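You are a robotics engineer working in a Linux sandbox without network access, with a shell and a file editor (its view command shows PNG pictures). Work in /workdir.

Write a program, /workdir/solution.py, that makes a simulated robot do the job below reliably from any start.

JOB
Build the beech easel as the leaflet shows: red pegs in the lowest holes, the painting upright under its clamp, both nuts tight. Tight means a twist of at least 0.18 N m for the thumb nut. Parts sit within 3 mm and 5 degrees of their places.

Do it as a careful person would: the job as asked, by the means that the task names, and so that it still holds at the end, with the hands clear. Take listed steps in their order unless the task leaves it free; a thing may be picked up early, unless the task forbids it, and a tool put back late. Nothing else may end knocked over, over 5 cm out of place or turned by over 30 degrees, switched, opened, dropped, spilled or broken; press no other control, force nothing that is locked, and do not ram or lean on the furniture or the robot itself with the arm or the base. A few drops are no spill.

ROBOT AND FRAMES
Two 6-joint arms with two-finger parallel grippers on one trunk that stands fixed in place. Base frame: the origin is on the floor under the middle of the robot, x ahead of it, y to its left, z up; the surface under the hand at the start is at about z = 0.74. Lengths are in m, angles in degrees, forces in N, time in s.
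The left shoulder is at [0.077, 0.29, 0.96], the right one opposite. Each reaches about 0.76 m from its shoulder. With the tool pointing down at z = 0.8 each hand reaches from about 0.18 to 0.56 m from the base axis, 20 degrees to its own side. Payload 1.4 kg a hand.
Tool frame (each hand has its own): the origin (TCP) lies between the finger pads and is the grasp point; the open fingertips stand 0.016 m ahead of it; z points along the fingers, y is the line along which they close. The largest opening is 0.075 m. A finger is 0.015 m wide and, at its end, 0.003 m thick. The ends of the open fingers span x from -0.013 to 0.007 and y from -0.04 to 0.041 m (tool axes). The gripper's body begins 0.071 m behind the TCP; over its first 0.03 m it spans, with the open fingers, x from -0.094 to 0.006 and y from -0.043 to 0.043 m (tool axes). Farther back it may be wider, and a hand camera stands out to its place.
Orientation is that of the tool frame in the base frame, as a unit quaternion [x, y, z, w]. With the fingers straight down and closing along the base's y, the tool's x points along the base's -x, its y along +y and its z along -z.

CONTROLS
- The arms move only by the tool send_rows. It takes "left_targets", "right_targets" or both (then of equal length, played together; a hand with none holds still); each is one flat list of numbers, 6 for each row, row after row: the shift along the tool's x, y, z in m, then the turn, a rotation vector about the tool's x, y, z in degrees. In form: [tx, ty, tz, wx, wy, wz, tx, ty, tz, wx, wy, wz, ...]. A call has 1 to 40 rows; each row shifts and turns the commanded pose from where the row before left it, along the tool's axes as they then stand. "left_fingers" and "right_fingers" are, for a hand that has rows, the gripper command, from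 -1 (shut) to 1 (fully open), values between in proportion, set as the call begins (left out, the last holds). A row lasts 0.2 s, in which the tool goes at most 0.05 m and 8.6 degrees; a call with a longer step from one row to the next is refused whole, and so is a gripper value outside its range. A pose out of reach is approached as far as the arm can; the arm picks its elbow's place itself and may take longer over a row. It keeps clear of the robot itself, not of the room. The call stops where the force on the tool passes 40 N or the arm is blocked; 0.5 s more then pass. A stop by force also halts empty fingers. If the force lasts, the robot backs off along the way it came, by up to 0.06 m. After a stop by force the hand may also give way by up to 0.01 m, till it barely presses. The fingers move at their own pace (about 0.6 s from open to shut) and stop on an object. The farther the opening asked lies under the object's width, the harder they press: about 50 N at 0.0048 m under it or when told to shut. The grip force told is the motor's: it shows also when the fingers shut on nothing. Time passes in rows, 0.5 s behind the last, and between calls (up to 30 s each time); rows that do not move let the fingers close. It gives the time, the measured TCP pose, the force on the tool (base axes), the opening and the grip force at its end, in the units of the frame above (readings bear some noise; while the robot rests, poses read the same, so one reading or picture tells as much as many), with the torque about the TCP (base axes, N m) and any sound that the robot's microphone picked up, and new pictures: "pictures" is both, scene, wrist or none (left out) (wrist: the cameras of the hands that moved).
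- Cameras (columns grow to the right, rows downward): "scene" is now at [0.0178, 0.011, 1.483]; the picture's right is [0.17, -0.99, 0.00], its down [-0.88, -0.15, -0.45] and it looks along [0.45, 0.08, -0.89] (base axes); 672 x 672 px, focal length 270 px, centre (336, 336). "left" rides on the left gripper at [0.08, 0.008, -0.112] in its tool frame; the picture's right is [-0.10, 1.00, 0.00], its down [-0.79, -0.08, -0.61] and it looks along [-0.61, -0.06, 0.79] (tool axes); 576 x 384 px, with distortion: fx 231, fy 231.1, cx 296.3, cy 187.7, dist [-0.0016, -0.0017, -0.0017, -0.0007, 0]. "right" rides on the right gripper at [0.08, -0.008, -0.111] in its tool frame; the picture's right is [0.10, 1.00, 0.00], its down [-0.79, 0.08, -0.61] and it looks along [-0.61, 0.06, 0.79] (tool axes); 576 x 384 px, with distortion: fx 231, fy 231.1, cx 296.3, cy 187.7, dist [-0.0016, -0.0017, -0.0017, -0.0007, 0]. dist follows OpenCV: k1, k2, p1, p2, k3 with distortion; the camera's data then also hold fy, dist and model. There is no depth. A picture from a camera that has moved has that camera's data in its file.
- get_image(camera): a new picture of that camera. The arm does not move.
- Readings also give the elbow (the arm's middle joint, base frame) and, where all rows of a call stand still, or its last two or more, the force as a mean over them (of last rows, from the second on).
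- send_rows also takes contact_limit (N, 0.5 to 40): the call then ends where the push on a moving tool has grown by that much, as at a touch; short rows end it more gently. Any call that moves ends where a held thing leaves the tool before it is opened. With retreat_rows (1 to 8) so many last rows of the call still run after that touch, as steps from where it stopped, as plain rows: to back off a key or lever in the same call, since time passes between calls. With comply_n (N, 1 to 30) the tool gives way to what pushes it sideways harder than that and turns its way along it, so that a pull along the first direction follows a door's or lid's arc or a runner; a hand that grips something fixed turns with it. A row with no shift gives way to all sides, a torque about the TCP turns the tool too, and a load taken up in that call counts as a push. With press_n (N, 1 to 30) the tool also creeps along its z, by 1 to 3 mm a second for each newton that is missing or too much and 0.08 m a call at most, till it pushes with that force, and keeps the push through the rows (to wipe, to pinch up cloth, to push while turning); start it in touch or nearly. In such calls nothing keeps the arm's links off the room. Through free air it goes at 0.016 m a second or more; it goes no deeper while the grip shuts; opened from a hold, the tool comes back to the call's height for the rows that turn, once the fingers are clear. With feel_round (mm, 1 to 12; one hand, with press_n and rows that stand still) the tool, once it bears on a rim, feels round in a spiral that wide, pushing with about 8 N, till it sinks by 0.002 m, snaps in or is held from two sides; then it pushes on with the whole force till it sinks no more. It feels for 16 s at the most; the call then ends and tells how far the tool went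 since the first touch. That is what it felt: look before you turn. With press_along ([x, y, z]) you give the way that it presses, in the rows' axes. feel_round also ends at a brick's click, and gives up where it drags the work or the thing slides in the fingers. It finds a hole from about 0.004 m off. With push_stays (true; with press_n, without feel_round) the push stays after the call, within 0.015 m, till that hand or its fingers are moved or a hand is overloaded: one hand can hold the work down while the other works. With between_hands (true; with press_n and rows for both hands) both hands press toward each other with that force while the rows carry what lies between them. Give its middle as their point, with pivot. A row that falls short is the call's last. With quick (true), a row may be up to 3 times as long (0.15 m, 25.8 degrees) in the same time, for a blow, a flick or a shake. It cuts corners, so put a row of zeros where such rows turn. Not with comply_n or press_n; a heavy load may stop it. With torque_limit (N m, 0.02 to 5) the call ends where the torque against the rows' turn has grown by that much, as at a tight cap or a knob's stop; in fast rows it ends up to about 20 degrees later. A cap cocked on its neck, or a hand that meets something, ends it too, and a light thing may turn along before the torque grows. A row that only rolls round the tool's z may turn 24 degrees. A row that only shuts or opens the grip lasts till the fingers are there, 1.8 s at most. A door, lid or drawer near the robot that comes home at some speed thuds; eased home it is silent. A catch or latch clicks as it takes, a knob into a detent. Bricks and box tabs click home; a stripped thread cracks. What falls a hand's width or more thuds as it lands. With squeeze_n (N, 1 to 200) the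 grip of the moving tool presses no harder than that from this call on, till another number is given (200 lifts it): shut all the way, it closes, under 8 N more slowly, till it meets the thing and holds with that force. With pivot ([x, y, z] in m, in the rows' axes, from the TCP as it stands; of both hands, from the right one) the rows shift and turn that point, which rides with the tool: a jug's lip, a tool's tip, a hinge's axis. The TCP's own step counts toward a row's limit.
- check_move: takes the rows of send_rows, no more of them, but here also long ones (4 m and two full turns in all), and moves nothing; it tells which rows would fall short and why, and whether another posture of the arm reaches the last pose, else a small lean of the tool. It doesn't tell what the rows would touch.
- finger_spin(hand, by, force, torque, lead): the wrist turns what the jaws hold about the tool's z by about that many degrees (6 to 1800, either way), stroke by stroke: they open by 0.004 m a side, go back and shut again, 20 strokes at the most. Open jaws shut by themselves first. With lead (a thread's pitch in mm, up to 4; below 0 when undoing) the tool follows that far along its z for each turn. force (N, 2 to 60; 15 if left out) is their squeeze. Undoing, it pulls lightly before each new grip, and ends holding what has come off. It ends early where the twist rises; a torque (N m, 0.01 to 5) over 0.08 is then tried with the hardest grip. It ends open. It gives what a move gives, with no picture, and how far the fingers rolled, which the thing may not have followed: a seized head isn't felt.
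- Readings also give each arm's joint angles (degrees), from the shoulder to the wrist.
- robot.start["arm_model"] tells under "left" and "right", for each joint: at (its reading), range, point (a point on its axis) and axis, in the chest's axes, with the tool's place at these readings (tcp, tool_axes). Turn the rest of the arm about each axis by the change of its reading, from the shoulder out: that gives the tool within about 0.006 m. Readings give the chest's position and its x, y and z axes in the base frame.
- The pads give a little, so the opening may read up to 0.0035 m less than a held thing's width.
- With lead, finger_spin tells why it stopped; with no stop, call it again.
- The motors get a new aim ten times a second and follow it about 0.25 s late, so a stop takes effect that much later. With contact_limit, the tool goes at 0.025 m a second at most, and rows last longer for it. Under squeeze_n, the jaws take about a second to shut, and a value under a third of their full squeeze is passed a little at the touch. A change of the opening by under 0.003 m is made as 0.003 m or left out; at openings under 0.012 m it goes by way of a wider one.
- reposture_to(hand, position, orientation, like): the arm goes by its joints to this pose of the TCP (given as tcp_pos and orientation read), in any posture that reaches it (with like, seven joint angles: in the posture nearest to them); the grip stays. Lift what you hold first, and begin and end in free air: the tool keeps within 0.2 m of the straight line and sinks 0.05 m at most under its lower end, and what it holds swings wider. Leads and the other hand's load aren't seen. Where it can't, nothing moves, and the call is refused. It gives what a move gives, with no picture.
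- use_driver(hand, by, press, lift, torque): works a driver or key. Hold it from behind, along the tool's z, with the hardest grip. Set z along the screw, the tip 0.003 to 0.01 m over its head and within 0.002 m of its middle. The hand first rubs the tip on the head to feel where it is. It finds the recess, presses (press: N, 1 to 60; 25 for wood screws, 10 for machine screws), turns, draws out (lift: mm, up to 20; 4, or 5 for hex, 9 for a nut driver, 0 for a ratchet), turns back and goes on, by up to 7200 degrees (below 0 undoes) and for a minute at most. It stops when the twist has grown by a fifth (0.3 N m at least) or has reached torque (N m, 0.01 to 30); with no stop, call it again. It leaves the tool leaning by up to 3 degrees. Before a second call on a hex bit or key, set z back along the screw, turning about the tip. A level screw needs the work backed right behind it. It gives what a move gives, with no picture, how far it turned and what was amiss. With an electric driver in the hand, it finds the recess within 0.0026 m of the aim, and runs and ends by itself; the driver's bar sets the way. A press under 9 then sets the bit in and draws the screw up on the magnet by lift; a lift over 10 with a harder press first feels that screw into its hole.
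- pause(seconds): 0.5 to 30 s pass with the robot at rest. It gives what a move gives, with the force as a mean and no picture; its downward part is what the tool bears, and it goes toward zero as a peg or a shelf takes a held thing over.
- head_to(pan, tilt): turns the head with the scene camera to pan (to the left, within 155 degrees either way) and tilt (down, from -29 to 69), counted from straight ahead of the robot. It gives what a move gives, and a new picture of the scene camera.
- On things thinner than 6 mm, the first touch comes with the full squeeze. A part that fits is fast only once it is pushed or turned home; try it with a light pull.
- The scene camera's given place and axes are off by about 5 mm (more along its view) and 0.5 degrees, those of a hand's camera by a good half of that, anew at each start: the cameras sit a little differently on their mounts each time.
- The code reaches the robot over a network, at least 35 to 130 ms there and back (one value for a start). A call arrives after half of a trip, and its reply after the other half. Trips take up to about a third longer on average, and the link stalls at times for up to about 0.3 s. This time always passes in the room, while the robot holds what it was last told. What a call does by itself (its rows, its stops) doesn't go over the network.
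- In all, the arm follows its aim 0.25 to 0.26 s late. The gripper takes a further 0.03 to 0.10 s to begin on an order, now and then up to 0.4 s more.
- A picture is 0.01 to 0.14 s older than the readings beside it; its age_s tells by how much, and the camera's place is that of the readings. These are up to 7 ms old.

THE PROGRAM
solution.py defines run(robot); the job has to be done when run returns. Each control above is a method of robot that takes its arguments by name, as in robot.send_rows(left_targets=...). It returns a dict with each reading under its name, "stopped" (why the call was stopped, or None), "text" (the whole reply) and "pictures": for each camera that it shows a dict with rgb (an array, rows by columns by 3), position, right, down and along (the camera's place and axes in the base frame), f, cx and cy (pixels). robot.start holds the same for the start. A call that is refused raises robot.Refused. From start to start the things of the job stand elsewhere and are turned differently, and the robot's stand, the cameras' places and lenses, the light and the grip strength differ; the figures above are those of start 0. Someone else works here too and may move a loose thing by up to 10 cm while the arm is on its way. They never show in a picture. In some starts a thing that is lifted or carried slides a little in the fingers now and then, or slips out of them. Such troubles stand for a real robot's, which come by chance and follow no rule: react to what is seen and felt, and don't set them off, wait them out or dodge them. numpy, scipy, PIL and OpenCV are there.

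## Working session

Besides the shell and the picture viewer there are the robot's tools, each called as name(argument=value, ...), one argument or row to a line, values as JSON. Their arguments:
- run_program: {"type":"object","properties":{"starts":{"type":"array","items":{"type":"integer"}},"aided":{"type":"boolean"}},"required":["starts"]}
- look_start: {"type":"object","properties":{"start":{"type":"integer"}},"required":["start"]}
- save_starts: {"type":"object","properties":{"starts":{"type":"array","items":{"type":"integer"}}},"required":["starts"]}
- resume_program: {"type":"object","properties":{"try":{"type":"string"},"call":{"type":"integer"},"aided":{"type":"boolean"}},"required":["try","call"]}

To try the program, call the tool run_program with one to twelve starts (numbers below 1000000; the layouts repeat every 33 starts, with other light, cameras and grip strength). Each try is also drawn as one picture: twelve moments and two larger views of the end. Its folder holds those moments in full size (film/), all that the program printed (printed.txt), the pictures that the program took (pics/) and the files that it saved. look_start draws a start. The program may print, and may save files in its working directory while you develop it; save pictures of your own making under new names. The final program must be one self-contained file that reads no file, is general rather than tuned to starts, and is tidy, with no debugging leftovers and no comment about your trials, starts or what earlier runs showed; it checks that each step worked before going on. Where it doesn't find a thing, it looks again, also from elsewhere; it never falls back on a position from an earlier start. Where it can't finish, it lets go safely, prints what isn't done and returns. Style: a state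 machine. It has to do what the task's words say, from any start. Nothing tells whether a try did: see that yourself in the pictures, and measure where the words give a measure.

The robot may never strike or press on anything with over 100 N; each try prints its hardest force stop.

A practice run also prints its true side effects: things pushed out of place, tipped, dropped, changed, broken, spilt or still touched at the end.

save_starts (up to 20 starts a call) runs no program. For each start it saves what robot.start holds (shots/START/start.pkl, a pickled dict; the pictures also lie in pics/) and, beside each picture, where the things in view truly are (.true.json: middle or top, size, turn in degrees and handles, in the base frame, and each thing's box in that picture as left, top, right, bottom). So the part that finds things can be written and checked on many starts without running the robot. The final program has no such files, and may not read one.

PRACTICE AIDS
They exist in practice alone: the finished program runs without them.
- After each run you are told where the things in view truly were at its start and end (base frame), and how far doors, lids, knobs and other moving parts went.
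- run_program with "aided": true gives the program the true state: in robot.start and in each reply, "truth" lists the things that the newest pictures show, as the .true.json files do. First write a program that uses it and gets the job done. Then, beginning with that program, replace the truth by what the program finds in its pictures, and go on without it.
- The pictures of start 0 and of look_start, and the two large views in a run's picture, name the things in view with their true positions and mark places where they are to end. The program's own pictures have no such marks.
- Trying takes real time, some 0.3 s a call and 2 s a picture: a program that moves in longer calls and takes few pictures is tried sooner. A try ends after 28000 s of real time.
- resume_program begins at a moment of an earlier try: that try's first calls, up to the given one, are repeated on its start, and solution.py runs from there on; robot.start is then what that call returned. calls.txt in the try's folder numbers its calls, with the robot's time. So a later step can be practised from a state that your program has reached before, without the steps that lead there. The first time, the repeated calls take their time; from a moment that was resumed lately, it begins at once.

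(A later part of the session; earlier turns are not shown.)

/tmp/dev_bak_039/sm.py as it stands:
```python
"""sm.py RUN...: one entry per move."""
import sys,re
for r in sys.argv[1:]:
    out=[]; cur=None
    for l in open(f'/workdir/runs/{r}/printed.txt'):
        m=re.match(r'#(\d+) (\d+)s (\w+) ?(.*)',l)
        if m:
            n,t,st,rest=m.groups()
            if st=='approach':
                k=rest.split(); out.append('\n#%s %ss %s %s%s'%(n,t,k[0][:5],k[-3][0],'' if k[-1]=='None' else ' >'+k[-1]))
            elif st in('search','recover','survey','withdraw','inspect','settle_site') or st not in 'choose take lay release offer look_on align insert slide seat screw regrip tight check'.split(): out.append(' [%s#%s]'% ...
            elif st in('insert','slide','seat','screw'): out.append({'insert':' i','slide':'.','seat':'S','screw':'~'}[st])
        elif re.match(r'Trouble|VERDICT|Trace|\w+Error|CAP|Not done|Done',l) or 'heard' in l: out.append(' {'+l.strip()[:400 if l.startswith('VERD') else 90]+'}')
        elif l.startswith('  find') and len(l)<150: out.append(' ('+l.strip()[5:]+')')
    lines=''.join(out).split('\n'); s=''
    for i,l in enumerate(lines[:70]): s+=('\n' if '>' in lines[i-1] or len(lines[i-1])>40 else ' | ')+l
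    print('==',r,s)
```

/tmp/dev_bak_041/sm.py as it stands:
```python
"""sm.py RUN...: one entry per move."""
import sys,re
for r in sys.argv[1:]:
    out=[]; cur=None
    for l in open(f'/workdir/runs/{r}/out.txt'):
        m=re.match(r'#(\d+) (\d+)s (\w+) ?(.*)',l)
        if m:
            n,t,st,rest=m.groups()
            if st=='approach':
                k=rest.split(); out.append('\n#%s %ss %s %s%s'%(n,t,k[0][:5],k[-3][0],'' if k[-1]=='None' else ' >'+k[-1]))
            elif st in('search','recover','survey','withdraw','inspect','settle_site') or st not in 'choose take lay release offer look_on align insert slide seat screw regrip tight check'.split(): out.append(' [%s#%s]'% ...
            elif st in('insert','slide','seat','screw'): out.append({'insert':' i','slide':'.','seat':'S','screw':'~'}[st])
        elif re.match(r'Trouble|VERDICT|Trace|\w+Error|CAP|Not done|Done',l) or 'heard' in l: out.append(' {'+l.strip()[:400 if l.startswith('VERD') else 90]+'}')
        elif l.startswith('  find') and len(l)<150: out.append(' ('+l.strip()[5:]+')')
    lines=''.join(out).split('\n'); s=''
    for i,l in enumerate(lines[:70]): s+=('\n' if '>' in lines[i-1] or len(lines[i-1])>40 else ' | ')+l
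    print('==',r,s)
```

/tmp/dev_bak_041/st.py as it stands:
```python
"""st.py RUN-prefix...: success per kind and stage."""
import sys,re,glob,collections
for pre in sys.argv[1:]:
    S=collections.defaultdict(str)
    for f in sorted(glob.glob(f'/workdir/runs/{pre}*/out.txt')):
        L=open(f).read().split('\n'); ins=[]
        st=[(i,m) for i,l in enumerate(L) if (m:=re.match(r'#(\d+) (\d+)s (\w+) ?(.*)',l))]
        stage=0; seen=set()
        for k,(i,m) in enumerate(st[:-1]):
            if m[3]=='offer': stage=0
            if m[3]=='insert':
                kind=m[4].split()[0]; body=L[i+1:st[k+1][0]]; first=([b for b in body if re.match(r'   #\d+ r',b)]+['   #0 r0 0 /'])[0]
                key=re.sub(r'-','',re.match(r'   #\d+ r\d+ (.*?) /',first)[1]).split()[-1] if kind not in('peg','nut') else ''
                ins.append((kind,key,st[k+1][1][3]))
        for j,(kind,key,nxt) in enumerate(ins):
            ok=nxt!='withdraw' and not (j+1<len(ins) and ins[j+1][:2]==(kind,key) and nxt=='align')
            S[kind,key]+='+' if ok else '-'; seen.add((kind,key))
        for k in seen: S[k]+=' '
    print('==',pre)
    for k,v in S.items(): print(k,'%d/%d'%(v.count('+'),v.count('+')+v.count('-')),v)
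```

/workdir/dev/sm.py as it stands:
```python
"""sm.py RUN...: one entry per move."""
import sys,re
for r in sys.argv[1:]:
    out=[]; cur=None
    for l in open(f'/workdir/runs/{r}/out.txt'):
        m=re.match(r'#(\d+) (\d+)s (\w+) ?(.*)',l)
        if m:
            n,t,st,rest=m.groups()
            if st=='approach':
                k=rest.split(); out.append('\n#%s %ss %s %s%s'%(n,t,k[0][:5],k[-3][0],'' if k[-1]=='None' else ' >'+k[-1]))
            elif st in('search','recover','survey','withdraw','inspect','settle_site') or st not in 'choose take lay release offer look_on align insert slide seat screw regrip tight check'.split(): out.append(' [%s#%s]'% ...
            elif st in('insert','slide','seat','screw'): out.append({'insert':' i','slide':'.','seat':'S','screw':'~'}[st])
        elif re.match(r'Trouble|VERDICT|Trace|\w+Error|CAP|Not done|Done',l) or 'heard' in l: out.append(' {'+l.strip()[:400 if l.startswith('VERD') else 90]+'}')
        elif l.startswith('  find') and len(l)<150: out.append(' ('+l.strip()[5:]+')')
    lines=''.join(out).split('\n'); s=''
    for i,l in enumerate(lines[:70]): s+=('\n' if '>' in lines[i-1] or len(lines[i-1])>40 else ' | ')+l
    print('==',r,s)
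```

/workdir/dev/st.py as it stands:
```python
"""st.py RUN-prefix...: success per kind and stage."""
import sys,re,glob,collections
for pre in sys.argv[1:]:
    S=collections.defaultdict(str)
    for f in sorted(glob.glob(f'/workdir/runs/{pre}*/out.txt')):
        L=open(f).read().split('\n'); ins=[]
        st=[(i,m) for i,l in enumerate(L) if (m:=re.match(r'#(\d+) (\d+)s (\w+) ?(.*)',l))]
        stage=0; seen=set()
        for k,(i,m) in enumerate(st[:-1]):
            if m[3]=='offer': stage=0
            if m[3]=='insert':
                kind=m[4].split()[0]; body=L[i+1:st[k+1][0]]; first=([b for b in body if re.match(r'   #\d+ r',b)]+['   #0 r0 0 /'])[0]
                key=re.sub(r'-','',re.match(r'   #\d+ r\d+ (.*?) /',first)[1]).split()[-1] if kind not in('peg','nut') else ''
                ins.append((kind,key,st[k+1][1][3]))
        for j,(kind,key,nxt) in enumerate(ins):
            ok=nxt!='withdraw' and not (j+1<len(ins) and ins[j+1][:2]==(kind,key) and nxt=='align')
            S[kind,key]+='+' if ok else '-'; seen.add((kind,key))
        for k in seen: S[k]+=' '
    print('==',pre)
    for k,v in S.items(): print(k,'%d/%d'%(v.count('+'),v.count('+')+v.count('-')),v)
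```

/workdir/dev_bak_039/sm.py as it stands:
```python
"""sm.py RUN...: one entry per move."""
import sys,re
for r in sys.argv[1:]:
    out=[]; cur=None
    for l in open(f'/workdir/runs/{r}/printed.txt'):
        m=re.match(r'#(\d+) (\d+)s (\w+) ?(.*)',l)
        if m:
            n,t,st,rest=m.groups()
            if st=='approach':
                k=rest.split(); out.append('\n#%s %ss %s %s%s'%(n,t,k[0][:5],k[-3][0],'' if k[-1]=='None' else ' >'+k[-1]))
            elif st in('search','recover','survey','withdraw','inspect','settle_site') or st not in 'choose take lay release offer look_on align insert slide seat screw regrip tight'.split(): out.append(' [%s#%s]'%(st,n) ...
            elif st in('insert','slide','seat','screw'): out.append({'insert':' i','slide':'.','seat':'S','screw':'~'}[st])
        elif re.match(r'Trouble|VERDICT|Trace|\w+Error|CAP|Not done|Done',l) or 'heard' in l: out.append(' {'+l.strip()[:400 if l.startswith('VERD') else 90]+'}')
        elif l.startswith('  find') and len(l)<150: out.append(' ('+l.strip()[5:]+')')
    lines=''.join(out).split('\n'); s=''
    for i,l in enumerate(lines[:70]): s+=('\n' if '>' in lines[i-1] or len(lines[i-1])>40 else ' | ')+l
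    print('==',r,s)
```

run_program(
  starts=[0,4,5,15,16,17,18,19,20,21,22,23],
  aided=true,
)

```text
start 0: the program ran to its end; ended at 2277 s after 917 calls; force stops 0; side effects: none; picture: runs/044_start0/film.png
truly, at the start (base frame, m): easel sill middle [0.465, -0.088, 0.754], turned 79.0 degrees; easel foot middle [0.364, 0.382, 0.754], turned -140.0 degrees; easel foot middle [0.373, -0.097, 0.754], turned -171.0 degrees; dipper rail middle [0.264, -0.058, 0.754], turned -69.0 degrees; dipper cup middle [0.3, -0.282, 0.757], turned -91.0 degrees; easel upright middle [0.495, 0.245, 0.752], turned -91.0 degrees; ledge peg middle [0.3, 0.157, 0.748], turned -100.0 degrees; easel upright middle [0.496, 0.285, 0.752], turned -90.0 degrees; ledge peg middle [0.343, 0.198, 0.748], turned -107.0 degrees; easel ledge middle [0.613, -0.152, 0.751], turned 174.0 degrees; small canvas painting middle [0.595, 0.383, 0.79], turned -51.0 degrees; canvas clamp middle [0.425, -0.281, 0.751], turned -1.0 degrees; head rail middle [0.471, 0.126, 0.746], turned 130.0 degrees; thumb nut middle [0.552, -0.073, 0.749], turned -55.0 degrees; thumb nut middle [0.545, -0.253, 0.749], turned -137.0 degrees
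truly, at the end (base frame, m): easel sill middle [0.314, -0.105, 0.754], turned 77.0 degrees; easel foot middle [0.379, -0.063, 0.754], turned 77.0 degrees; easel foot middle [0.353, -0.172, 0.754], turned 77.0 degrees; dipper rail middle [0.447, -0.137, 0.757], turned 77.0 degrees; dipper cup middle [0.456, -0.139, 0.772], turned -46.0 degrees; easel upright middle [0.337, -0.168, 0.868], turned -103.0 degrees; ledge peg middle [0.361, -0.173, 0.786], turned 62.0 degrees; easel upright middle [0.362, -0.059, 0.868], turned -105.0 degrees; ledge peg middle [0.386, -0.065, 0.786], turned 90.0 degrees; easel ledge middle [0.359, -0.116, 0.805], turned 77.0 degrees; small canvas painting middle [0.37, -0.119, 0.859], turned -104.0 degrees; canvas clamp middle [0.359, -0.116, 0.914], turned 77.0 degrees; head rail middle [0.349, -0.113, 0.974], turned -104.0 degrees; thumb nut middle [0.362, -0.059, 0.989], turned 4.0 degrees; thumb nut middle [0.337, -0.168, 0.989], turned 179.0 degrees
Trouble: no free way for the left arm.
Trouble: the fingers do not get round the nut.
Done: the easel is built.
WALL 4505 cpu 364 {'call': 2431, 'pic': 1586}
VERDICT foot 0,-1,0 | foot -1,0,0 | dipp -1,1,0 t3 | cup -1,0,0 t3 | upri 0,0,-1 | peg 0,-16,-4 | upri 0,0,-1 | peg -1,-16,-4 | ledg -1,0,-4 | pain -1,0,-5 | clam -1,0,-4 | head 0,0,0 | nut 0,0,-1 | nut 0,0,-1

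start 4: the program ran to its end; ended at 464 s after 188 calls; force stops 0; side effects: none; picture: runs/044_start4/film.png
truly, at the start (base frame, m): easel sill middle [0.597, -0.085, 0.754], turned -110.0 degrees; easel foot middle [0.503, 0.067, 0.754], turned 100.0 degrees; easel foot middle [0.45, -0.229, 0.754], turned -124.0 degrees; dipper rail middle [0.303, -0.104, 0.754], turned -87.0 degrees; dipper cup middle [0.255, -0.224, 0.757], turned -88.0 degrees; easel upright middle [0.496, 0.135, 0.752], turned -93.0 degrees; ledge peg middle [0.302, 0.033, 0.748], turned -101.0 degrees; easel upright middle [0.53, 0.19, 0.752], turned -86.0 degrees; ledge peg middle [0.382, 0.057, 0.748], turned -86.0 degrees; easel ledge middle [0.582, -0.339, 0.751], turned 178.0 degrees; small canvas painting middle [0.549, 0.259, 0.79], turned -6.0 degrees; canvas clamp middle [0.44, -0.085, 0.751], turned -29.0 degrees; head rail middle [0.322, 0.274, 0.746], turned 110.0 degrees; thumb nut middle [0.386, -0.398, 0.749], turned 50.0 degrees; thumb nut middle [0.325, -0.365, 0.749], turned -4.0 degrees
truly, at the end (base frame, m): easel sill middle [0.299, -0.124, 0.755], turned -96.0 degrees; easel foot middle [0.358, -0.077, 0.764], turned 82.0 degrees; easel foot middle [0.346, -0.185, 0.755], turned 84.0 degrees; dipper rail middle [0.369, -0.538, 0.754], turned 41.0 degrees; dipper cup middle [0.283, -0.301, 0.757], turned 91.0 degrees; easel upright middle [0.496, 0.135, 0.752], turned -93.0 degrees; ledge peg middle [0.302, 0.033, 0.748], turned -101.0 degrees; easel upright middle [0.53, 0.19, 0.752], turned -86.0 degrees; ledge peg middle [0.382, 0.057, 0.748], turned -86.0 degrees; easel ledge middle [0.582, -0.339, 0.751], turned 178.0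 degrees; small canvas painting middle [0.549, 0.259, 0.79], turned -6.0 degrees; canvas clamp middle [0.514, -0.494, 0.751], turned 68.0 degrees; head rail middle [0.322, 0.274, 0.746], turned 110.0 degrees; leaflet middle [0.781, 0.019, 0.873], turned -86.0 degrees
Trouble: the right arm stopped: out of reach.
Trouble: the right arm stopped: out of reach.
Trouble: the right arm stopped: out of reach.
Trouble: the right arm stopped: out of reach.
Trouble: the right arm stopped: out of reach.
Trouble: the right arm stopped: out of reach.
WALL 924 cpu 84 {'call': 439, 'pic': 339}
VERDICT foot -3,0,10 t7 | foot 0,0,1

start 5: the program ran to its end; ended at 2109 s after 798 calls; force stops 0; side effects: none; picture: runs/044_start5/film.png
truly, at the start (base frame, m): easel sill middle [0.407, -0.035, 0.754], turned 49.0 degrees; easel foot middle [0.387, 0.123, 0.754], turned -102.0 degrees; easel foot middle [0.558, 0.078, 0.754], turned -27.0 degrees; dipper rail middle [0.276, -0.018, 0.754], turned -94.0 degrees; dipper cup middle [0.353, -0.294, 0.757], turned -133.0 degrees; easel upright middle [0.468, 0.191, 0.752], turned -88.0 degrees; ledge peg middle [0.296, 0.23, 0.748], turned -74.0 degrees; easel upright middle [0.53, 0.232, 0.752], turned -90.0 degrees; ledge peg middle [0.261, 0.162, 0.748], turned -92.0 degrees; easel ledge middle [0.525, -0.239, 0.751], turned 19.0 degrees; small canvas painting middle [0.341, 0.348, 0.79], turned -8.0 degrees; canvas clamp middle [0.47, -0.402, 0.751], turned 25.0 degrees; head rail middle [0.563, 0.315, 0.746], turned 1.0 degrees; thumb nut middle [0.526, -0.101, 0.749], turned 2.0 degrees; thumb nut middle [0.383, -0.159, 0.749], turned -32.0 degrees
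truly, at the end (base frame, m): easel sill middle [0.279, -0.138, 0.754], turned 80.0 degrees; easel foot middle [0.321, -0.203, 0.754], turned 79.0 degrees; easel foot middle [0.341, -0.092, 0.754], turned 80.0 degrees; dipper rail middle [0.413, -0.163, 0.757], turned 80.0 degrees; dipper cup middle [0.353, -0.294, 0.757], turned -133.0 degrees; easel upright middle [0.304, -0.199, 0.869], turned -100.0 degrees; easel upright middle [0.325, -0.089, 0.869], turned -100.0 degrees; easel ledge middle [0.325, -0.146, 0.809], turned 80.0 degrees; small canvas painting middle [0.337, -0.149, 0.863], turned 80.0 degrees; canvas clamp middle [0.325, -0.145, 0.918], turned 80.0 degrees; head rail middle [0.314, -0.144, 0.974], turned -101.0 degrees; thumb nut middle [0.526, -0.101, 0.749], turned 2.0 degrees; thumb nut middle [0.305, -0.216, 0.994], turned 94.0 degrees; masking tape roll middle [0.775, 0.5, 0.752], turned -90.0 degrees
Trouble: the right arm stopped: stopped in row 6 (right hand): the held thing left the tool; the commanded pose is now the measured one.
Trouble: the nut does not go in.
Trouble: the nut is not on its stud.
Trouble: the nut is not to be seen.
Trouble: the nut is not to be seen.
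Trouble: the nut is not to be seen.
WALL 3791 cpu 382 {'call': 1638, 'pic': 1641}
VERDICT foot -1,1,0 | foot 0,0,0 | dipp -1,1,0 t2 | upri 0,1,1 | upri 0,0,1 | ledg 0,0,0 t2 | pain -1,-1,-1 t2 | clam 1,0,0 t3 | head 0,1,0 | nut -16,-3,4

start 15: the program ran to its end; ended at 2426 s after 968 calls; force stops 0; side effects: none; picture: runs/044_start15/film.png
truly, at the start (base frame, m): easel sill middle [0.521, -0.013, 0.754], turned 170.0 degrees; easel foot middle [0.544, -0.145, 0.754], turned -48.0 degrees; easel foot middle [0.429, -0.189, 0.754], turned 0.0 degrees; dipper rail middle [0.322, -0.197, 0.754], turned -87.0 degrees; dipper cup middle [0.41, -0.406, 0.757], turned 100.0 degrees; easel upright middle [0.44, 0.069, 0.752], turned -79.0 degrees; ledge peg middle [0.238, 0.041, 0.748], turned -100.0 degrees; easel upright middle [0.428, 0.137, 0.752], turned -87.0 degrees; ledge peg middle [0.264, 0.117, 0.748], turned -104.0 degrees; easel ledge middle [0.288, -0.44, 0.751], turned -69.0 degrees; small canvas painting middle [0.402, 0.302, 0.79], turned -6.0 degrees; canvas clamp middle [0.523, -0.381, 0.751], turned -122.0 degrees; head rail middle [0.475, 0.212, 0.746], turned 20.0 degrees; thumb nut middle [0.287, -0.016, 0.749], turned 128.0 degrees; thumb nut middle [0.397, -0.499, 0.749], turned 114.0 degrees
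truly, at the end (base frame, m): easel sill middle [0.268, -0.121, 0.754], turned -100.0 degrees; easel foot middle [0.33, -0.075, 0.754], turned 80.0 degrees; easel foot middle [0.31, -0.185, 0.754], turned 80.0 degrees; dipper rail middle [0.403, -0.145, 0.757], turned 80.0 degrees; dipper cup middle [0.411, -0.147, 0.772], turned 165.0 degrees; easel upright middle [0.293, -0.182, 0.868], turned -101.0 degrees; ledge peg middle [0.323, -0.073, 0.79], turned 80.0 degrees; easel upright middle [0.313, -0.072, 0.868], turned -102.0 degrees; ledge peg middle [0.318, -0.186, 0.786], turned 67.0 degrees; easel ledge middle [0.313, -0.129, 0.807], turned 80.0 degrees; small canvas painting middle [0.326, -0.13, 0.861], turned 79.0 degrees; canvas clamp middle [0.313, -0.129, 0.916], turned 80.0 degrees; head rail middle [0.304, -0.127, 0.974], turned 80.0 degrees; thumb nut middle [0.313, -0.072, 0.989], turned -141.0 degrees; thumb nut middle [0.294, -0.182, 0.989], turned -81.0 degrees
Trouble: the fingers do not get round the ledge.
Done: the easel is built.
WALL 4567 cpu 372 {'call': 2450, 'pic': 1632}
VERDICT foot 0,0,0 | foot 0,1,0 | dipp 0,0,0 t3 | cup -1,0,0 t3 | upri 0,1,-1 | peg 1,-1,0 | upri 0,0,-1 | peg 1,-15,-4 | ledg 0,1,-2 t2 | pain 1,-1,-3 t2 | clam 0,1,-2 t2 | head 0,0,0 | nut 0,0,-1 | nut 0,0,-1

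start 16: the program ran to its end; ended at 1637 s after 455 calls; force stops 0; side effects: none; picture: runs/044_start16/film.png
truly, at the start (base frame, m): easel sill middle [0.429, -0.157, 0.754], turned 89.0 degrees; easel foot middle [0.453, 0.017, 0.754], turned 102.0 degrees; easel foot middle [0.288, -0.007, 0.754], turned 173.0 degrees; dipper rail middle [0.529, -0.132, 0.754], turned 63.0 degrees; dipper cup middle [0.387, -0.347, 0.757], turned -132.0 degrees; easel upright middle [0.401, 0.144, 0.752], turned -92.0 degrees; ledge peg middle [0.229, 0.093, 0.748], turned -79.0 degrees; easel upright middle [0.396, 0.185, 0.752], turned -90.0 degrees; ledge peg middle [0.214, 0.151, 0.748], turned -112.0 degrees; easel ledge middle [0.303, -0.23, 0.751], turned -24.0 degrees; small canvas painting middle [0.331, 0.345, 0.79], turned -35.0 degrees; canvas clamp middle [0.528, -0.371, 0.751], turned 131.0 degrees; head rail middle [0.475, 0.247, 0.746], turned -11.0 degrees; thumb nut middle [0.188, -0.077, 0.749], turned 108.0 degrees; thumb nut middle [0.348, -0.055, 0.749], turned -59.0 degrees; leaflet middle [0.72, -0.043, 0.873], turned -91.0 degrees
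truly, at the end (base frame, m): easel sill middle [0.295, -0.134, 0.754], turned 84.0 degrees; easel foot middle [0.341, -0.197, 0.754], turned 82.0 degrees; easel foot middle [0.354, -0.085, 0.754], turned 82.0 degrees; dipper rail middle [0.431, -0.152, 0.758], turned 84.0 degrees; dipper cup middle [0.387, -0.347, 0.757], turned -132.0 degrees; easel upright middle [0.337, -0.083, 0.868], turned -97.0 degrees; ledge peg middle [0.229, 0.093, 0.748], turned -79.0 degrees; easel upright middle [0.396, 0.185, 0.752], turned -90.0 degrees; ledge peg middle [0.214, 0.151, 0.748], turned -112.0 degrees; easel ledge middle [0.332, -0.45, 0.751], turned 21.0 degrees; small canvas painting middle [0.331, 0.345, 0.79], turned -35.0 degrees; canvas clamp middle [0.528, -0.371, 0.751], turned 131.0 degrees; head rail middle [0.475, 0.247, 0.746], turned -11.0 degrees; thumb nut middle [0.188, -0.077, 0.749], turned 108.0 degrees; thumb nut middle [0.33, -0.303, 0.749], turned 91.0 degrees; brush tin middle [0.734, -0.609, 0.838], turned -90.0 degrees
Trouble: the nut is not to be seen.
Trouble: the nut is not to be seen.
Trouble: the nut is not to be seen.
Trouble: the nut is not to be seen.
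Trouble: the nut is not to be seen.
Trouble: the nut is not to be seen.
WALL 2473 cpu 262 {'call': 970, 'pic': 1159}
VERDICT foot -2,1,0 | foot -1,0,0 | dipp -4,0,1 | upri -1,0,-1

start 17: the program ran to its end; ended at 2273 s after 901 calls; force stops 0; side effects: none; picture: runs/044_start17/film.png
truly, at the start (base frame, m): easel sill middle [0.509, 0.05, 0.754], turned 23.0 degrees; easel foot middle [0.667, -0.053, 0.754], turned -176.0 degrees; easel foot middle [0.532, -0.166, 0.754], turned 86.0 degrees; dipper rail middle [0.462, -0.09, 0.754], turned -175.0 degrees; dipper cup middle [0.426, -0.26, 0.757], turned -149.0 degrees; easel upright middle [0.558, 0.161, 0.752], turned -107.0 degrees; ledge peg middle [0.357, 0.106, 0.748], turned -97.0 degrees; easel upright middle [0.553, 0.266, 0.752], turned -96.0 degrees; ledge peg middle [0.394, 0.264, 0.748], turned -82.0 degrees; easel ledge middle [0.555, -0.245, 0.751], turned 0.0 degrees; small canvas painting middle [0.691, 0.378, 0.79], turned -14.0 degrees; canvas clamp middle [0.568, -0.399, 0.751], turned 1.0 degrees; head rail middle [0.443, 0.398, 0.746], turned 125.0 degrees; thumb nut middle [0.444, -0.379, 0.749], turned -43.0 degrees; thumb nut middle [0.337, -0.078, 0.749], turned -137.0 degrees
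truly, at the end (base frame, m): easel sill middle [0.452, 0.261, 0.754], turned 66.0 degrees; easel foot middle [0.425, 0.333, 0.768], turned -114.0 degrees; easel foot middle [0.38, 0.231, 0.754], turned -113.0 degrees; dipper rail middle [0.326, 0.315, 0.761], turned -113.0 degrees; dipper cup middle [0.426, -0.26, 0.757], turned -149.0 degrees; easel upright middle [0.424, 0.343, 0.883], turned -114.0 degrees; ledge peg middle [0.423, 0.338, 0.803], turned -132.0 degrees; easel upright middle [0.396, 0.224, 0.869], turned -113.0 degrees; ledge peg middle [0.387, 0.227, 0.79], turned -109.0 degrees; easel ledge middle [0.525, 0.225, 0.764], turned 155.0 degrees; small canvas painting middle [0.691, 0.378, 0.79], turned -14.0 degrees; canvas clamp middle [0.568, -0.399, 0.751], turned 1.0 degrees; head rail middle [0.395, 0.466, 0.746], turned -41.0 degrees; thumb nut middle [0.444, -0.379, 0.749], turned -43.0 degrees; thumb nut middle [0.337, -0.078, 0.749], turned -137.0 degrees
Trouble: the right arm stopped: stopped in row 6 (right hand): the held thing left the tool; the commanded pose is now the measured one.
Trouble: the dipper rail does not go in.
Trouble: the left arm stopped: stopped in row 5 (left hand): the held thing left the tool; the commanded pose is now the measured one.
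Trouble: the ledge does not go in.
Trouble: the ledge does not go in.
Trouble: the ledge is not rightly between the fingers.
WALL 4515 cpu 401 {'call': 2455, 'pic': 1540}
VERDICT foot 1,-1,14 t10 | foot 1,0,0 | dipp 2,0,4 t9 | upri -8,-23,15 t12 | peg -3,-13,13 | upri 1,0,1 | peg 1,0,0

start 18: the program ran to its end; ended at 2145 s after 951 calls; force stops 0; side effects: ea foot0 on the floor; ea post0 is still touched; picture: runs/044_start18/film.png
truly, at the start (base frame, m): easel sill middle [0.38, -0.153, 0.754], turned -85.0 degrees; easel foot middle [0.567, 0.23, 0.754], turned 103.0 degrees; easel foot middle [0.322, -0.442, 0.754], turned 73.0 degrees; dipper rail middle [0.461, 0.022, 0.754], turned 179.0 degrees; dipper cup middle [0.258, -0.215, 0.757], turned 142.0 degrees; easel upright middle [0.499, 0.102, 0.752], turned -92.0 degrees; ledge peg middle [0.236, -0.006, 0.748], turned -93.0 degrees; easel upright middle [0.466, 0.151, 0.752], turned -87.0 degrees; ledge peg middle [0.374, 0.219, 0.748], turned -123.0 degrees; easel ledge middle [0.553, -0.291, 0.751], turned 22.0 degrees; small canvas painting middle [0.407, 0.323, 0.79], turned -61.0 degrees; canvas clamp middle [0.529, -0.089, 0.751], turned 24.0 degrees; head rail middle [0.262, 0.272, 0.746], turned 67.0 degrees; thumb nut middle [0.287, -0.154, 0.749], turned 153.0 degrees; thumb nut middle [0.315, 0.005, 0.749], turned -93.0 degrees
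truly, at the end (base frame, m): easel sill middle [0.234, -0.239, 0.754], turned -160.0 degrees; easel foot middle [0.269, -0.17, 0.754], turned -161.0 degrees; dipper rail middle [0.189, -0.109, 0.754], turned -161.0 degrees; dipper cup middle [0.361, -0.305, 0.757], turned -128.0 degrees; ledge peg middle [0.246, 0.047, 0.748], turned -180.0 degrees; easel upright middle [0.274, -0.186, 0.869], turned -161.0 degrees; easel ledge middle [0.553, -0.291, 0.751], turned 22.0 degrees; small canvas painting middle [0.407, 0.323, 0.79], turned -61.0 degrees; canvas clamp middle [0.529, -0.089, 0.751], turned 24.0 degrees; head rail middle [0.262, 0.272, 0.746], turned 67.0 degrees; thumb nut middle [0.286, -0.308, 0.749], turned -73.0 degrees; thumb nut middle [0.444, -0.206, 0.749], turned -48.0 degrees
Trouble: the left arm stopped: out of reach.
Trouble: the left arm stopped: out of reach.
Trouble: the right arm stopped: out of reach.
Trouble: the dipper rail does not go in.
Trouble: no free way for the right arm.
Trouble: the upright is not rightly between the fingers.
WALL 4286 cpu 486 {'call': 2114, 'pic': 1567}
VERDICT foot 0,0,0 | dipp -2,0,-3 t4 | upri 0,0,1

start 19: the program ran to its end; ended at 1331 s after 559 calls; force stops 0; side effects: none; picture: runs/044_start19/film.png
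truly, at the start (base frame, m): easel sill middle [0.684, -0.163, 0.754], turned 88.0 degrees; easel foot middle [0.637, 0.407, 0.754], turned -71.0 degrees; easel foot middle [0.317, -0.088, 0.754], turned 11.0 degrees; dipper rail middle [0.459, -0.109, 0.754], turned -22.0 degrees; dipper cup middle [0.429, 0.097, 0.757], turned 136.0 degrees; easel upright middle [0.604, 0.073, 0.752], turned -65.0 degrees; ledge peg middle [0.326, 0.087, 0.748], turned -71.0 degrees; easel upright middle [0.585, 0.177, 0.752], turned -82.0 degrees; ledge peg middle [0.385, 0.032, 0.748], turned -60.0 degrees; easel ledge middle [0.541, -0.268, 0.751], turned -2.0 degrees; small canvas painting middle [0.67, 0.271, 0.79], turned 3.0 degrees; canvas clamp middle [0.699, -0.422, 0.751], turned -93.0 degrees; head rail middle [0.418, 0.242, 0.746], turned -6.0 degrees; thumb nut middle [0.321, -0.222, 0.749], turned -119.0 degrees; thumb nut middle [0.453, -0.389, 0.749], turned 178.0 degrees
truly, at the end (base frame, m): easel sill middle [0.449, -0.376, 0.754], turned -131.0 degrees; easel foot middle [0.445, -0.299, 0.754], turned -130.0 degrees; easel foot middle [0.372, -0.384, 0.754], turned -130.0 degrees; dipper rail middle [0.345, -0.288, 0.757], turned -131.0 degrees; dipper cup middle [0.429, 0.097, 0.757], turned 136.0 degrees; easel upright middle [0.385, -0.396, 0.868], turned -130.0 degrees; ledge peg middle [0.369, -0.172, 0.748], turned 41.0 degrees; easel upright middle [0.459, -0.311, 0.868], turned -130.0 degrees; ledge peg middle [0.448, -0.302, 0.79], turned -131.0 degrees; easel ledge middle [0.47, -0.542, 0.751], turned -139.0 degrees; small canvas painting middle [0.67, 0.271, 0.79], turned 3.0 degrees; canvas clamp middle [0.699, -0.422, 0.751], turned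 -93.0 degrees; head rail middle [0.418, 0.242, 0.746], turned -6.0 degrees; thumb nut middle [0.49, -0.202, 0.749], turned 61.0 degrees; thumb nut middle [0.317, -0.468, 0.749], turned 178.0 degrees
Trouble: no way to take the peg.
Trouble: no way to take the peg.
Trouble: no way to take the peg.
Trouble: no way to take the peg.
Trouble: no way to take the peg.
Trouble: no way to take the peg.
WALL 2579 cpu 215 {'call': 1353, 'pic': 916}
VERDICT foot 1,0,0 | foot 1,0,0 | dipp 2,1,0 t2 | upri 1,1,-1 | upri 0,1,-1 | peg 1,-4,0

start 20: the program ran to its end; ended at 2421 s after 927 calls; force stops 0; side effects: none; picture: runs/044_start20/film.png
truly, at the start (base frame, m): easel sill middle [0.525, -0.054, 0.754], turned -99.0 degrees; easel foot middle [0.441, -0.102, 0.754], turned 12.0 degrees; easel foot middle [0.381, -0.22, 0.754], turned -88.0 degrees; dipper rail middle [0.3, -0.034, 0.754], turned 44.0 degrees; dipper cup middle [0.285, -0.417, 0.757], turned 71.0 degrees; easel upright middle [0.425, 0.111, 0.752], turned -105.0 degrees; ledge peg middle [0.262, 0.08, 0.748], turned -70.0 degrees; easel upright middle [0.397, 0.193, 0.752], turned -87.0 degrees; ledge peg middle [0.224, 0.137, 0.748], turned -76.0 degrees; easel ledge middle [0.424, -0.309, 0.751], turned -10.0 degrees; small canvas painting middle [0.394, 0.303, 0.79], turned -17.0 degrees; canvas clamp middle [0.464, -0.406, 0.751], turned -3.0 degrees; head rail middle [0.434, 0.241, 0.746], turned 3.0 degrees; thumb nut middle [0.59, -0.202, 0.749], turned 50.0 degrees; thumb nut middle [0.267, -0.274, 0.749], turned -33.0 degrees
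truly, at the end (base frame, m): easel sill middle [0.281, -0.129, 0.754], turned -101.0 degrees; easel foot middle [0.323, -0.194, 0.754], turned 79.0 degrees; easel foot middle [0.344, -0.084, 0.754], turned 79.0 degrees; dipper rail middle [0.416, -0.155, 0.757], turned 79.0 degrees; dipper cup middle [0.424, -0.158, 0.772], turned 138.0 degrees; easel upright middle [0.307, -0.19, 0.868], turned -101.0 degrees; ledge peg middle [0.325, -0.194, 0.789], turned 71.0 degrees; easel upright middle [0.328, -0.081, 0.868], turned -103.0 degrees; ledge peg middle [0.348, -0.086, 0.788], turned 85.0 degrees; easel ledge middle [0.327, -0.138, 0.807], turned 79.0 degrees; small canvas painting middle [0.338, -0.139, 0.862], turned 79.0 degrees; canvas clamp middle [0.327, -0.138, 0.917], turned 79.0 degrees; head rail middle [0.317, -0.136, 0.974], turned 80.0 degrees; thumb nut middle [0.328, -0.081, 0.989], turned 143.0 degrees; thumb nut middle [0.307, -0.19, 0.989], turned 125.0 degrees
Trouble: the right arm stopped: stopped in row 5 (right hand): the held thing left the tool; the commanded pose is now the measured one.
Trouble: the right arm stopped: stopped in row 5 (right hand): the held thing left the tool; the commanded pose is now the measured one.
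Done: the easel is built.
WALL 4623 cpu 372 {'call': 2514, 'pic': 1639}
VERDICT foot 0,0,0 | foot 0,0,0 | dipp 0,0,0 t3 | cup -1,0,0 t3 | upri 1,-1,-1 | peg 1,-10,-1 | upri 0,-1,-1 | peg -1,-12,-2 | ledg 0,-1,-2 | pain 1,0,-2 | clam 0,-1,-1 | head 0,0,0 | nut 0,-1,-1 | nut 1,-1,-1

start 21: the program ran to its end; ended at 2509 s after 1045 calls; force stops 0; side effects: none; picture: runs/044_start21/film.png
truly, at the start (base frame, m): easel sill middle [0.525, -0.05, 0.754], turned 97.0 degrees; easel foot middle [0.538, 0.108, 0.754], turned -100.0 degrees; easel foot middle [0.626, -0.145, 0.754], turned 174.0 degrees; dipper rail middle [0.383, -0.077, 0.754], turned 170.0 degrees; dipper cup middle [0.439, 0.016, 0.757], turned 102.0 degrees; easel upright middle [0.571, 0.174, 0.752], turned -89.0 degrees; ledge peg middle [0.333, 0.025, 0.748], turned -81.0 degrees; easel upright middle [0.572, 0.232, 0.752], turned -91.0 degrees; ledge peg middle [0.354, 0.268, 0.748], turned -100.0 degrees; easel ledge middle [0.413, -0.246, 0.751], turned 102.0 degrees; small canvas painting middle [0.614, 0.368, 0.79], turned -16.0 degrees; canvas clamp middle [0.552, -0.439, 0.751], turned -171.0 degrees; head rail middle [0.546, 0.285, 0.746], turned -4.0 degrees; thumb nut middle [0.289, -0.204, 0.749], turned -56.0 degrees
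truly, at the end (base frame, m): easel sill middle [0.289, 0.102, 0.754], turned -89.0 degrees; easel foot middle [0.341, 0.159, 0.754], turned 91.0 degrees; easel foot middle [0.343, 0.047, 0.754], turned 91.0 degrees; dipper rail middle [0.426, 0.104, 0.757], turned 91.0 degrees; dipper cup middle [0.434, 0.105, 0.772], turned 23.0 degrees; easel upright middle [0.326, 0.047, 0.868], turned -89.0 degrees; easel upright middle [0.324, 0.158, 0.868], turned -89.0 degrees; ledge peg middle [0.353, 0.049, 0.786], turned 83.0 degrees; easel ledge middle [0.335, 0.102, 0.807], turned 91.0 degrees; small canvas painting middle [0.348, 0.099, 0.861], turned 90.0 degrees; canvas clamp middle [0.335, 0.102, 0.916], turned 91.0 degrees; head rail middle [0.326, 0.103, 0.974], turned -89.0 degrees; thumb nut middle [0.324, 0.158, 0.989], turned 62.0 degrees; thumb nut middle [0.326, 0.047, 0.989], turned 47.0 degrees
Done: the easel is built.
WALL 4924 cpu 398 {'call': 2681, 'pic': 1741}
VERDICT foot 0,0,0 | foot 0,0,0 | dipp 0,1,0 t3 | cup 0,1,0 t3 | upri 0,0,-1 | upri -1,0,-1 | peg 2,-18,-4 | ledg -1,0,-2 t2 | pain -4,-1,-3 t2 | clam -1,0,-2 t4 | head 0,-1,0 | nut -1,0,-1 | nut 0,0,-1

start 22: the program ran to its end; ended at 2342 s after 908 calls; force stops 0; side effects: none; picture: runs/044_start22/film.png
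truly, at the start (base frame, m): easel sill middle [0.486, -0.075, 0.754], turned -50.0 degrees; easel foot middle [0.441, 0.065, 0.754], turned -86.0 degrees; easel foot middle [0.237, -0.22, 0.754], turned -81.0 degrees; dipper rail middle [0.214, -0.035, 0.754], turned 72.0 degrees; dipper cup middle [0.371, -0.01, 0.757], turned 141.0 degrees; easel upright middle [0.426, 0.122, 0.752], turned -88.0 degrees; ledge peg middle [0.258, 0.092, 0.748], turned -83.0 degrees; easel upright middle [0.462, 0.209, 0.752], turned -99.0 degrees; ledge peg middle [0.294, 0.178, 0.748], turned -113.0 degrees; easel ledge middle [0.441, -0.243, 0.751], turned -4.0 degrees; small canvas painting middle [0.467, 0.316, 0.79], turned -20.0 degrees; canvas clamp middle [0.535, -0.371, 0.751], turned 140.0 degrees; head rail middle [0.256, 0.327, 0.746], turned -71.0 degrees; thumb nut middle [0.229, -0.386, 0.749], turned -172.0 degrees; thumb nut middle [0.199, -0.307, 0.749], turned -115.0 degrees; leaflet middle [0.702, -0.051, 0.873], turned -93.0 degrees
truly, at the end (base frame, m): easel sill middle [0.252, -0.142, 0.754], turned -116.0 degrees; easel foot middle [0.275, -0.215, 0.754], turned 64.0 degrees; easel foot middle [0.324, -0.114, 0.754], turned 64.0 degrees; dipper rail middle [0.375, -0.201, 0.757], turned 64.0 degrees; dipper cup middle [0.371, -0.01, 0.757], turned 141.0 degrees; easel upright middle [0.26, -0.208, 0.869], turned 62.0 degrees; easel upright middle [0.31, -0.108, 0.869], turned -117.0 degrees; easel ledge middle [0.294, -0.162, 0.809], turned 63.0 degrees; small canvas painting middle [0.305, -0.167, 0.863], turned 63.0 degrees; canvas clamp middle [0.294, -0.163, 0.918], turned 63.0 degrees; head rail middle [0.285, -0.158, 0.974], turned -118.0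 degrees; thumb nut middle [0.26, -0.208, 0.989], turned -174.0 degrees; thumb nut middle [0.199, -0.307, 0.749], turned -115.0 degrees
Trouble: the right arm stopped: out of reach.
Trouble: the nut is not to be seen.
Trouble: no way to take the nut.
Trouble: no way to take the nut.
Trouble: no way to take the nut.
Trouble: no way to take the nut.
WALL 4386 cpu 405 {'call': 2259, 'pic': 1613}
VERDICT foot 0,1,0 | foot 1,1,0 | dipp 1,1,0 t2 | upri 0,0,1 | upri 0,-1,1 | ledg 0,0,0 t2 | pain 1,0,-1 t2 | clam 0,-1,0 | head 0,0,0 | nut 0,0,-1

start 23: the program ran to its end; ended at 2644 s after 1091 calls; force stops 0; side effects: none; picture: runs/044_start23/film.png
truly, at the start (base frame, m): easel sill middle [0.555, 0.108, 0.754], turned 12.0 degrees; easel foot middle [0.552, 0.184, 0.754], turned -93.0 degrees; easel foot middle [0.662, -0.348, 0.754], turned 111.0 degrees; dipper rail middle [0.381, 0.053, 0.754], turned 105.0 degrees; dipper cup middle [0.546, -0.189, 0.757], turned -83.0 degrees; easel upright middle [0.542, 0.24, 0.752], turned -87.0 degrees; ledge peg middle [0.386, 0.176, 0.748], turned -111.0 degrees; easel upright middle [0.55, 0.289, 0.752], turned -94.0 degrees; ledge peg middle [0.355, 0.216, 0.748], turned -97.0 degrees; easel ledge middle [0.56, -0.082, 0.751], turned 148.0 degrees; small canvas painting middle [0.559, 0.425, 0.79], turned -22.0 degrees; canvas clamp middle [0.661, -0.255, 0.751], turned -180.0 degrees; head rail middle [0.448, 0.354, 0.746], turned -2.0 degrees; thumb nut middle [0.394, -0.169, 0.749], turned -53.0 degrees; thumb nut middle [0.433, -0.226, 0.749], turned -36.0 degrees
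truly, at the end (base frame, m): easel sill middle [0.353, -0.107, 0.754], turned -103.0 degrees; easel foot middle [0.416, -0.065, 0.754], turned 77.0 degrees; easel foot middle [0.392, -0.174, 0.754], turned 77.0 degrees; dipper rail middle [0.486, -0.138, 0.757], turned 77.0 degrees; dipper cup middle [0.495, -0.14, 0.772], turned -52.0 degrees; easel upright middle [0.4, -0.061, 0.868], turned -105.0 degrees; ledge peg middle [0.425, -0.068, 0.786], turned 88.0 degrees; easel upright middle [0.375, -0.169, 0.868], turned -103.0 degrees; easel ledge middle [0.397, -0.118, 0.805], turned 77.0 degrees; small canvas painting middle [0.409, -0.12, 0.859], turned 77.0 degrees; canvas clamp middle [0.397, -0.118, 0.914], turned 77.0 degrees; head rail middle [0.387, -0.115, 0.974], turned 78.0 degrees; thumb nut middle [0.4, -0.061, 0.989], turned 81.0 degrees; thumb nut middle [0.375, -0.169, 0.989], turned 131.0 degrees
Trouble: the foot is not rightly between the fingers.
Trouble: the right arm stopped: stopped in row 8 (right hand): the held thing left the tool; the commanded pose is now the measured one.
Done: the easel is built.
WALL 5028 cpu 394 {'call': 2808, 'pic': 1712}
VERDICT foot -1,1,0 | foot -1,0,0 | dipp 0,1,0 t3 | cup 0,0,0 t3 | upri -1,1,-1 | peg -2,-16,-4 | upri 1,1,-1 | peg 0,-16,-4 | ledg -1,1,-4 | pain 0,1,-5 | clam -1,1,-4 | head 0,1,0 | nut -1,1,-1 | nut 1,1,-1
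```

```bash
cd /workdir; python3 dev/st.py 044; python3 dev/sm.py 044_start0 044_start20 | cut -c1-420 | grep -i -E "peg|ledge|nut|cup"
```

```text
== 044
('foot', '33.3') 28/28 ++ ++ ++ ++ +++++ +++ ++ ++ ++ ++ ++ ++ 
('foot', '19.9') 25/43 ++ ++ +-+ -+--+ +--++ -+-----+ ++ ++ +-+ -+-+ +--+ +-+ 
('dipper', '29.5') 16/29 --+ + + -------+ +---++++-+ + + + + + + 
('dipper', '30.5') 13/31 + --+ + + -----++--------+ + -+ + --+ + + 
('dipper', '17') 11/18 + + + + ------+ + + + -+ + + 
('upright', '24') 21/30 ++ ++ + --+-+ +--+ +-+ ++ -++ -+-+ ++ ++ 
('peg', '') 17/17 ++ ++ ++ + ++ ++ ++ ++ ++ 
('ledge', '194.7') 8/19 + + -----------+ + + + + + 
('ledge', '172.9') 7/10 + + --- + + + + + 
('painting', '9.5') 9/12 + ++ + ++ ---+ + + 
('clamp', '78.7') 7/7 + + + + + + + 
('clamp', '56.9') 7/7 + + + + + + + 
('head', '24.3') 7/7 + + + + + + + 
('nut', '') 12/22 +-+ ++ ++ ++ + ++ ---------+ 
('cup', '10.7') 5/6 + + + + -+ 
 [survey#0] (scene foot:0.97@[0.37 0.39] up[0 0 1] upri:0.97@[0.5  0.29] up[ 0 -1  0] peg:0.97@[0.35 0.2 ] up[0 0 1] nut:0.97@[ 0.55 -0.07] up[0 0 1]) [settle_site#5]
#301 742s peg r >0 i.S
#335 833s peg l | #348 868s peg l >1 i.S
#381 952s ledge r | #395 985s ledge r >0 i i.........S
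#569 1434s nut r >0 i~~~~~~~~~~~~
#710 1786s nut r >1
#719 1810s nut r >1 {Trouble: the fingers do not get round the nut.} [recover#727] [search#730]
#732 1836s nut r >1 i [withdraw#757] i~~~~~~~~~~~~~~~
#890 2193s cup r >0 i.S [finish#912] [report#916] {Done: the easel is built.} {VERDICT foot 0,-1,0 | foot -1,0,0 | dipp -1,1,0 t3 | cup -1,0,0 t3 | upri 0,0,-1 | peg 0,-16,-4 | upri 0,0,-1 | peg -1,-16,-4 | ledg -1,0,-4 | pain -1,0,-5 | clam -1,0,-4 | head 0,0,0 | nut 0,0,-1 | nut 0,0,-1}
 [survey#0] (scene foot:0.96@[ 0.38 -0.22] up[0 0 1] upri:0.96@[0.4  0.19] up[ 0 -1  0] peg:0.97@[0.26 0.08] up[0 0 1] nut:0.98@[ 0.27 -0.28] up[0 0 1]) [settle_site#5]
#309 814s peg l | #323 864s peg r >0 i.S
#361 973s peg l | #373 1008s peg l >1 i.S
#408 1104s ledge r | #419 1130s ledge r >0 {Trouble: the right arm stopped: stopped in row 5 (right hand): the held thing left the too} [recover#426] [search#428] (scene ledg:0.97@[ 0.39 -0.5 ] up[0 0 1])
#430 1156s ledge r >0 {Trouble: the right arm stopped: stopped in row 5 (right hand): the held thing left the too} [recover#436] [search#438] (scene ledg:0.97@[ 0.39 -0.51] up[0 0 1])
#440 1184s ledge r >0 i i.........S
#603 1605s nut r >0 i~~~~~~~~~~~~
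#744 1972s nut r >1 i~~~~~~~~~~~~~
#892 2321s cup r >0 i.S [let_go#918] [finish#922] [report#926] {Done: the easel is built.} {VERDICT foot 0,0,0 | foot 0,0,0 | dipp 0,0,0 t3 | cup -1,0,0 t3 | upri 1,-1,-1 | peg 1,-10,-1 | upri 0,-1,-1 | peg -1,-12,-2 | ledg 0,-1,-2 | pain 1,0,-2 | clam 0,-1,-1 | head 0,0,0 | nut 0,-1,-1 | nut 1,-1,-1}
```

```bash
cd /workdir; cat dev/show.sh; grep -n "peg" runs/044_start0/out.txt | grep -E "^[0-9]+:#" | head -50
```

```text
#!/bin/bash
# show.sh RUN FROM [N]
awk -v n=$2 '{ if (!f && match($0,/^#[0-9]+/) && substr($0,2,RLENGTH-1)+0>=n) f=1 } f' /workdir/runs/$1/out.txt | grep -v -E "^#.*(choose|take|release|approach|align|insert| seat .* seat)" | sed -e 's/ pain:0\.[0-9]*//' | cut -c1-170 | head -${3:-100}
307:#301 742s approach peg right seat 0
310:#304 756s take peg right seat 0
313:#309 765s offer peg right seat 0
315:#311 777s look_on peg right seat 0
317:#313 791s align peg right seat 0
320:#316 795s insert peg right seat 0
333:#328 816s slide peg right seat 0
334:#328 816s seat peg right seat 0
338:#330 819s release peg right seat 0
340:#333 825s check peg right seat 0
343:#335 833s approach peg left seat None
346:#337 843s take peg left seat None
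349:#343 853s lay peg left seat None
351:#345 864s release peg left seat None
354:#348 868s approach peg left seat 1
357:#351 882s take peg left seat 1
360:#355 889s offer peg left seat 1
362:#356 895s look_on peg left seat 1
364:#357 904s align peg left seat 1
367:#360 907s insert peg left seat 1
380:#374 932s slide peg left seat 1
381:#374 932s seat peg left seat 1
385:#376 935s release peg left seat 1
387:#379 942s check peg left seat 1
```

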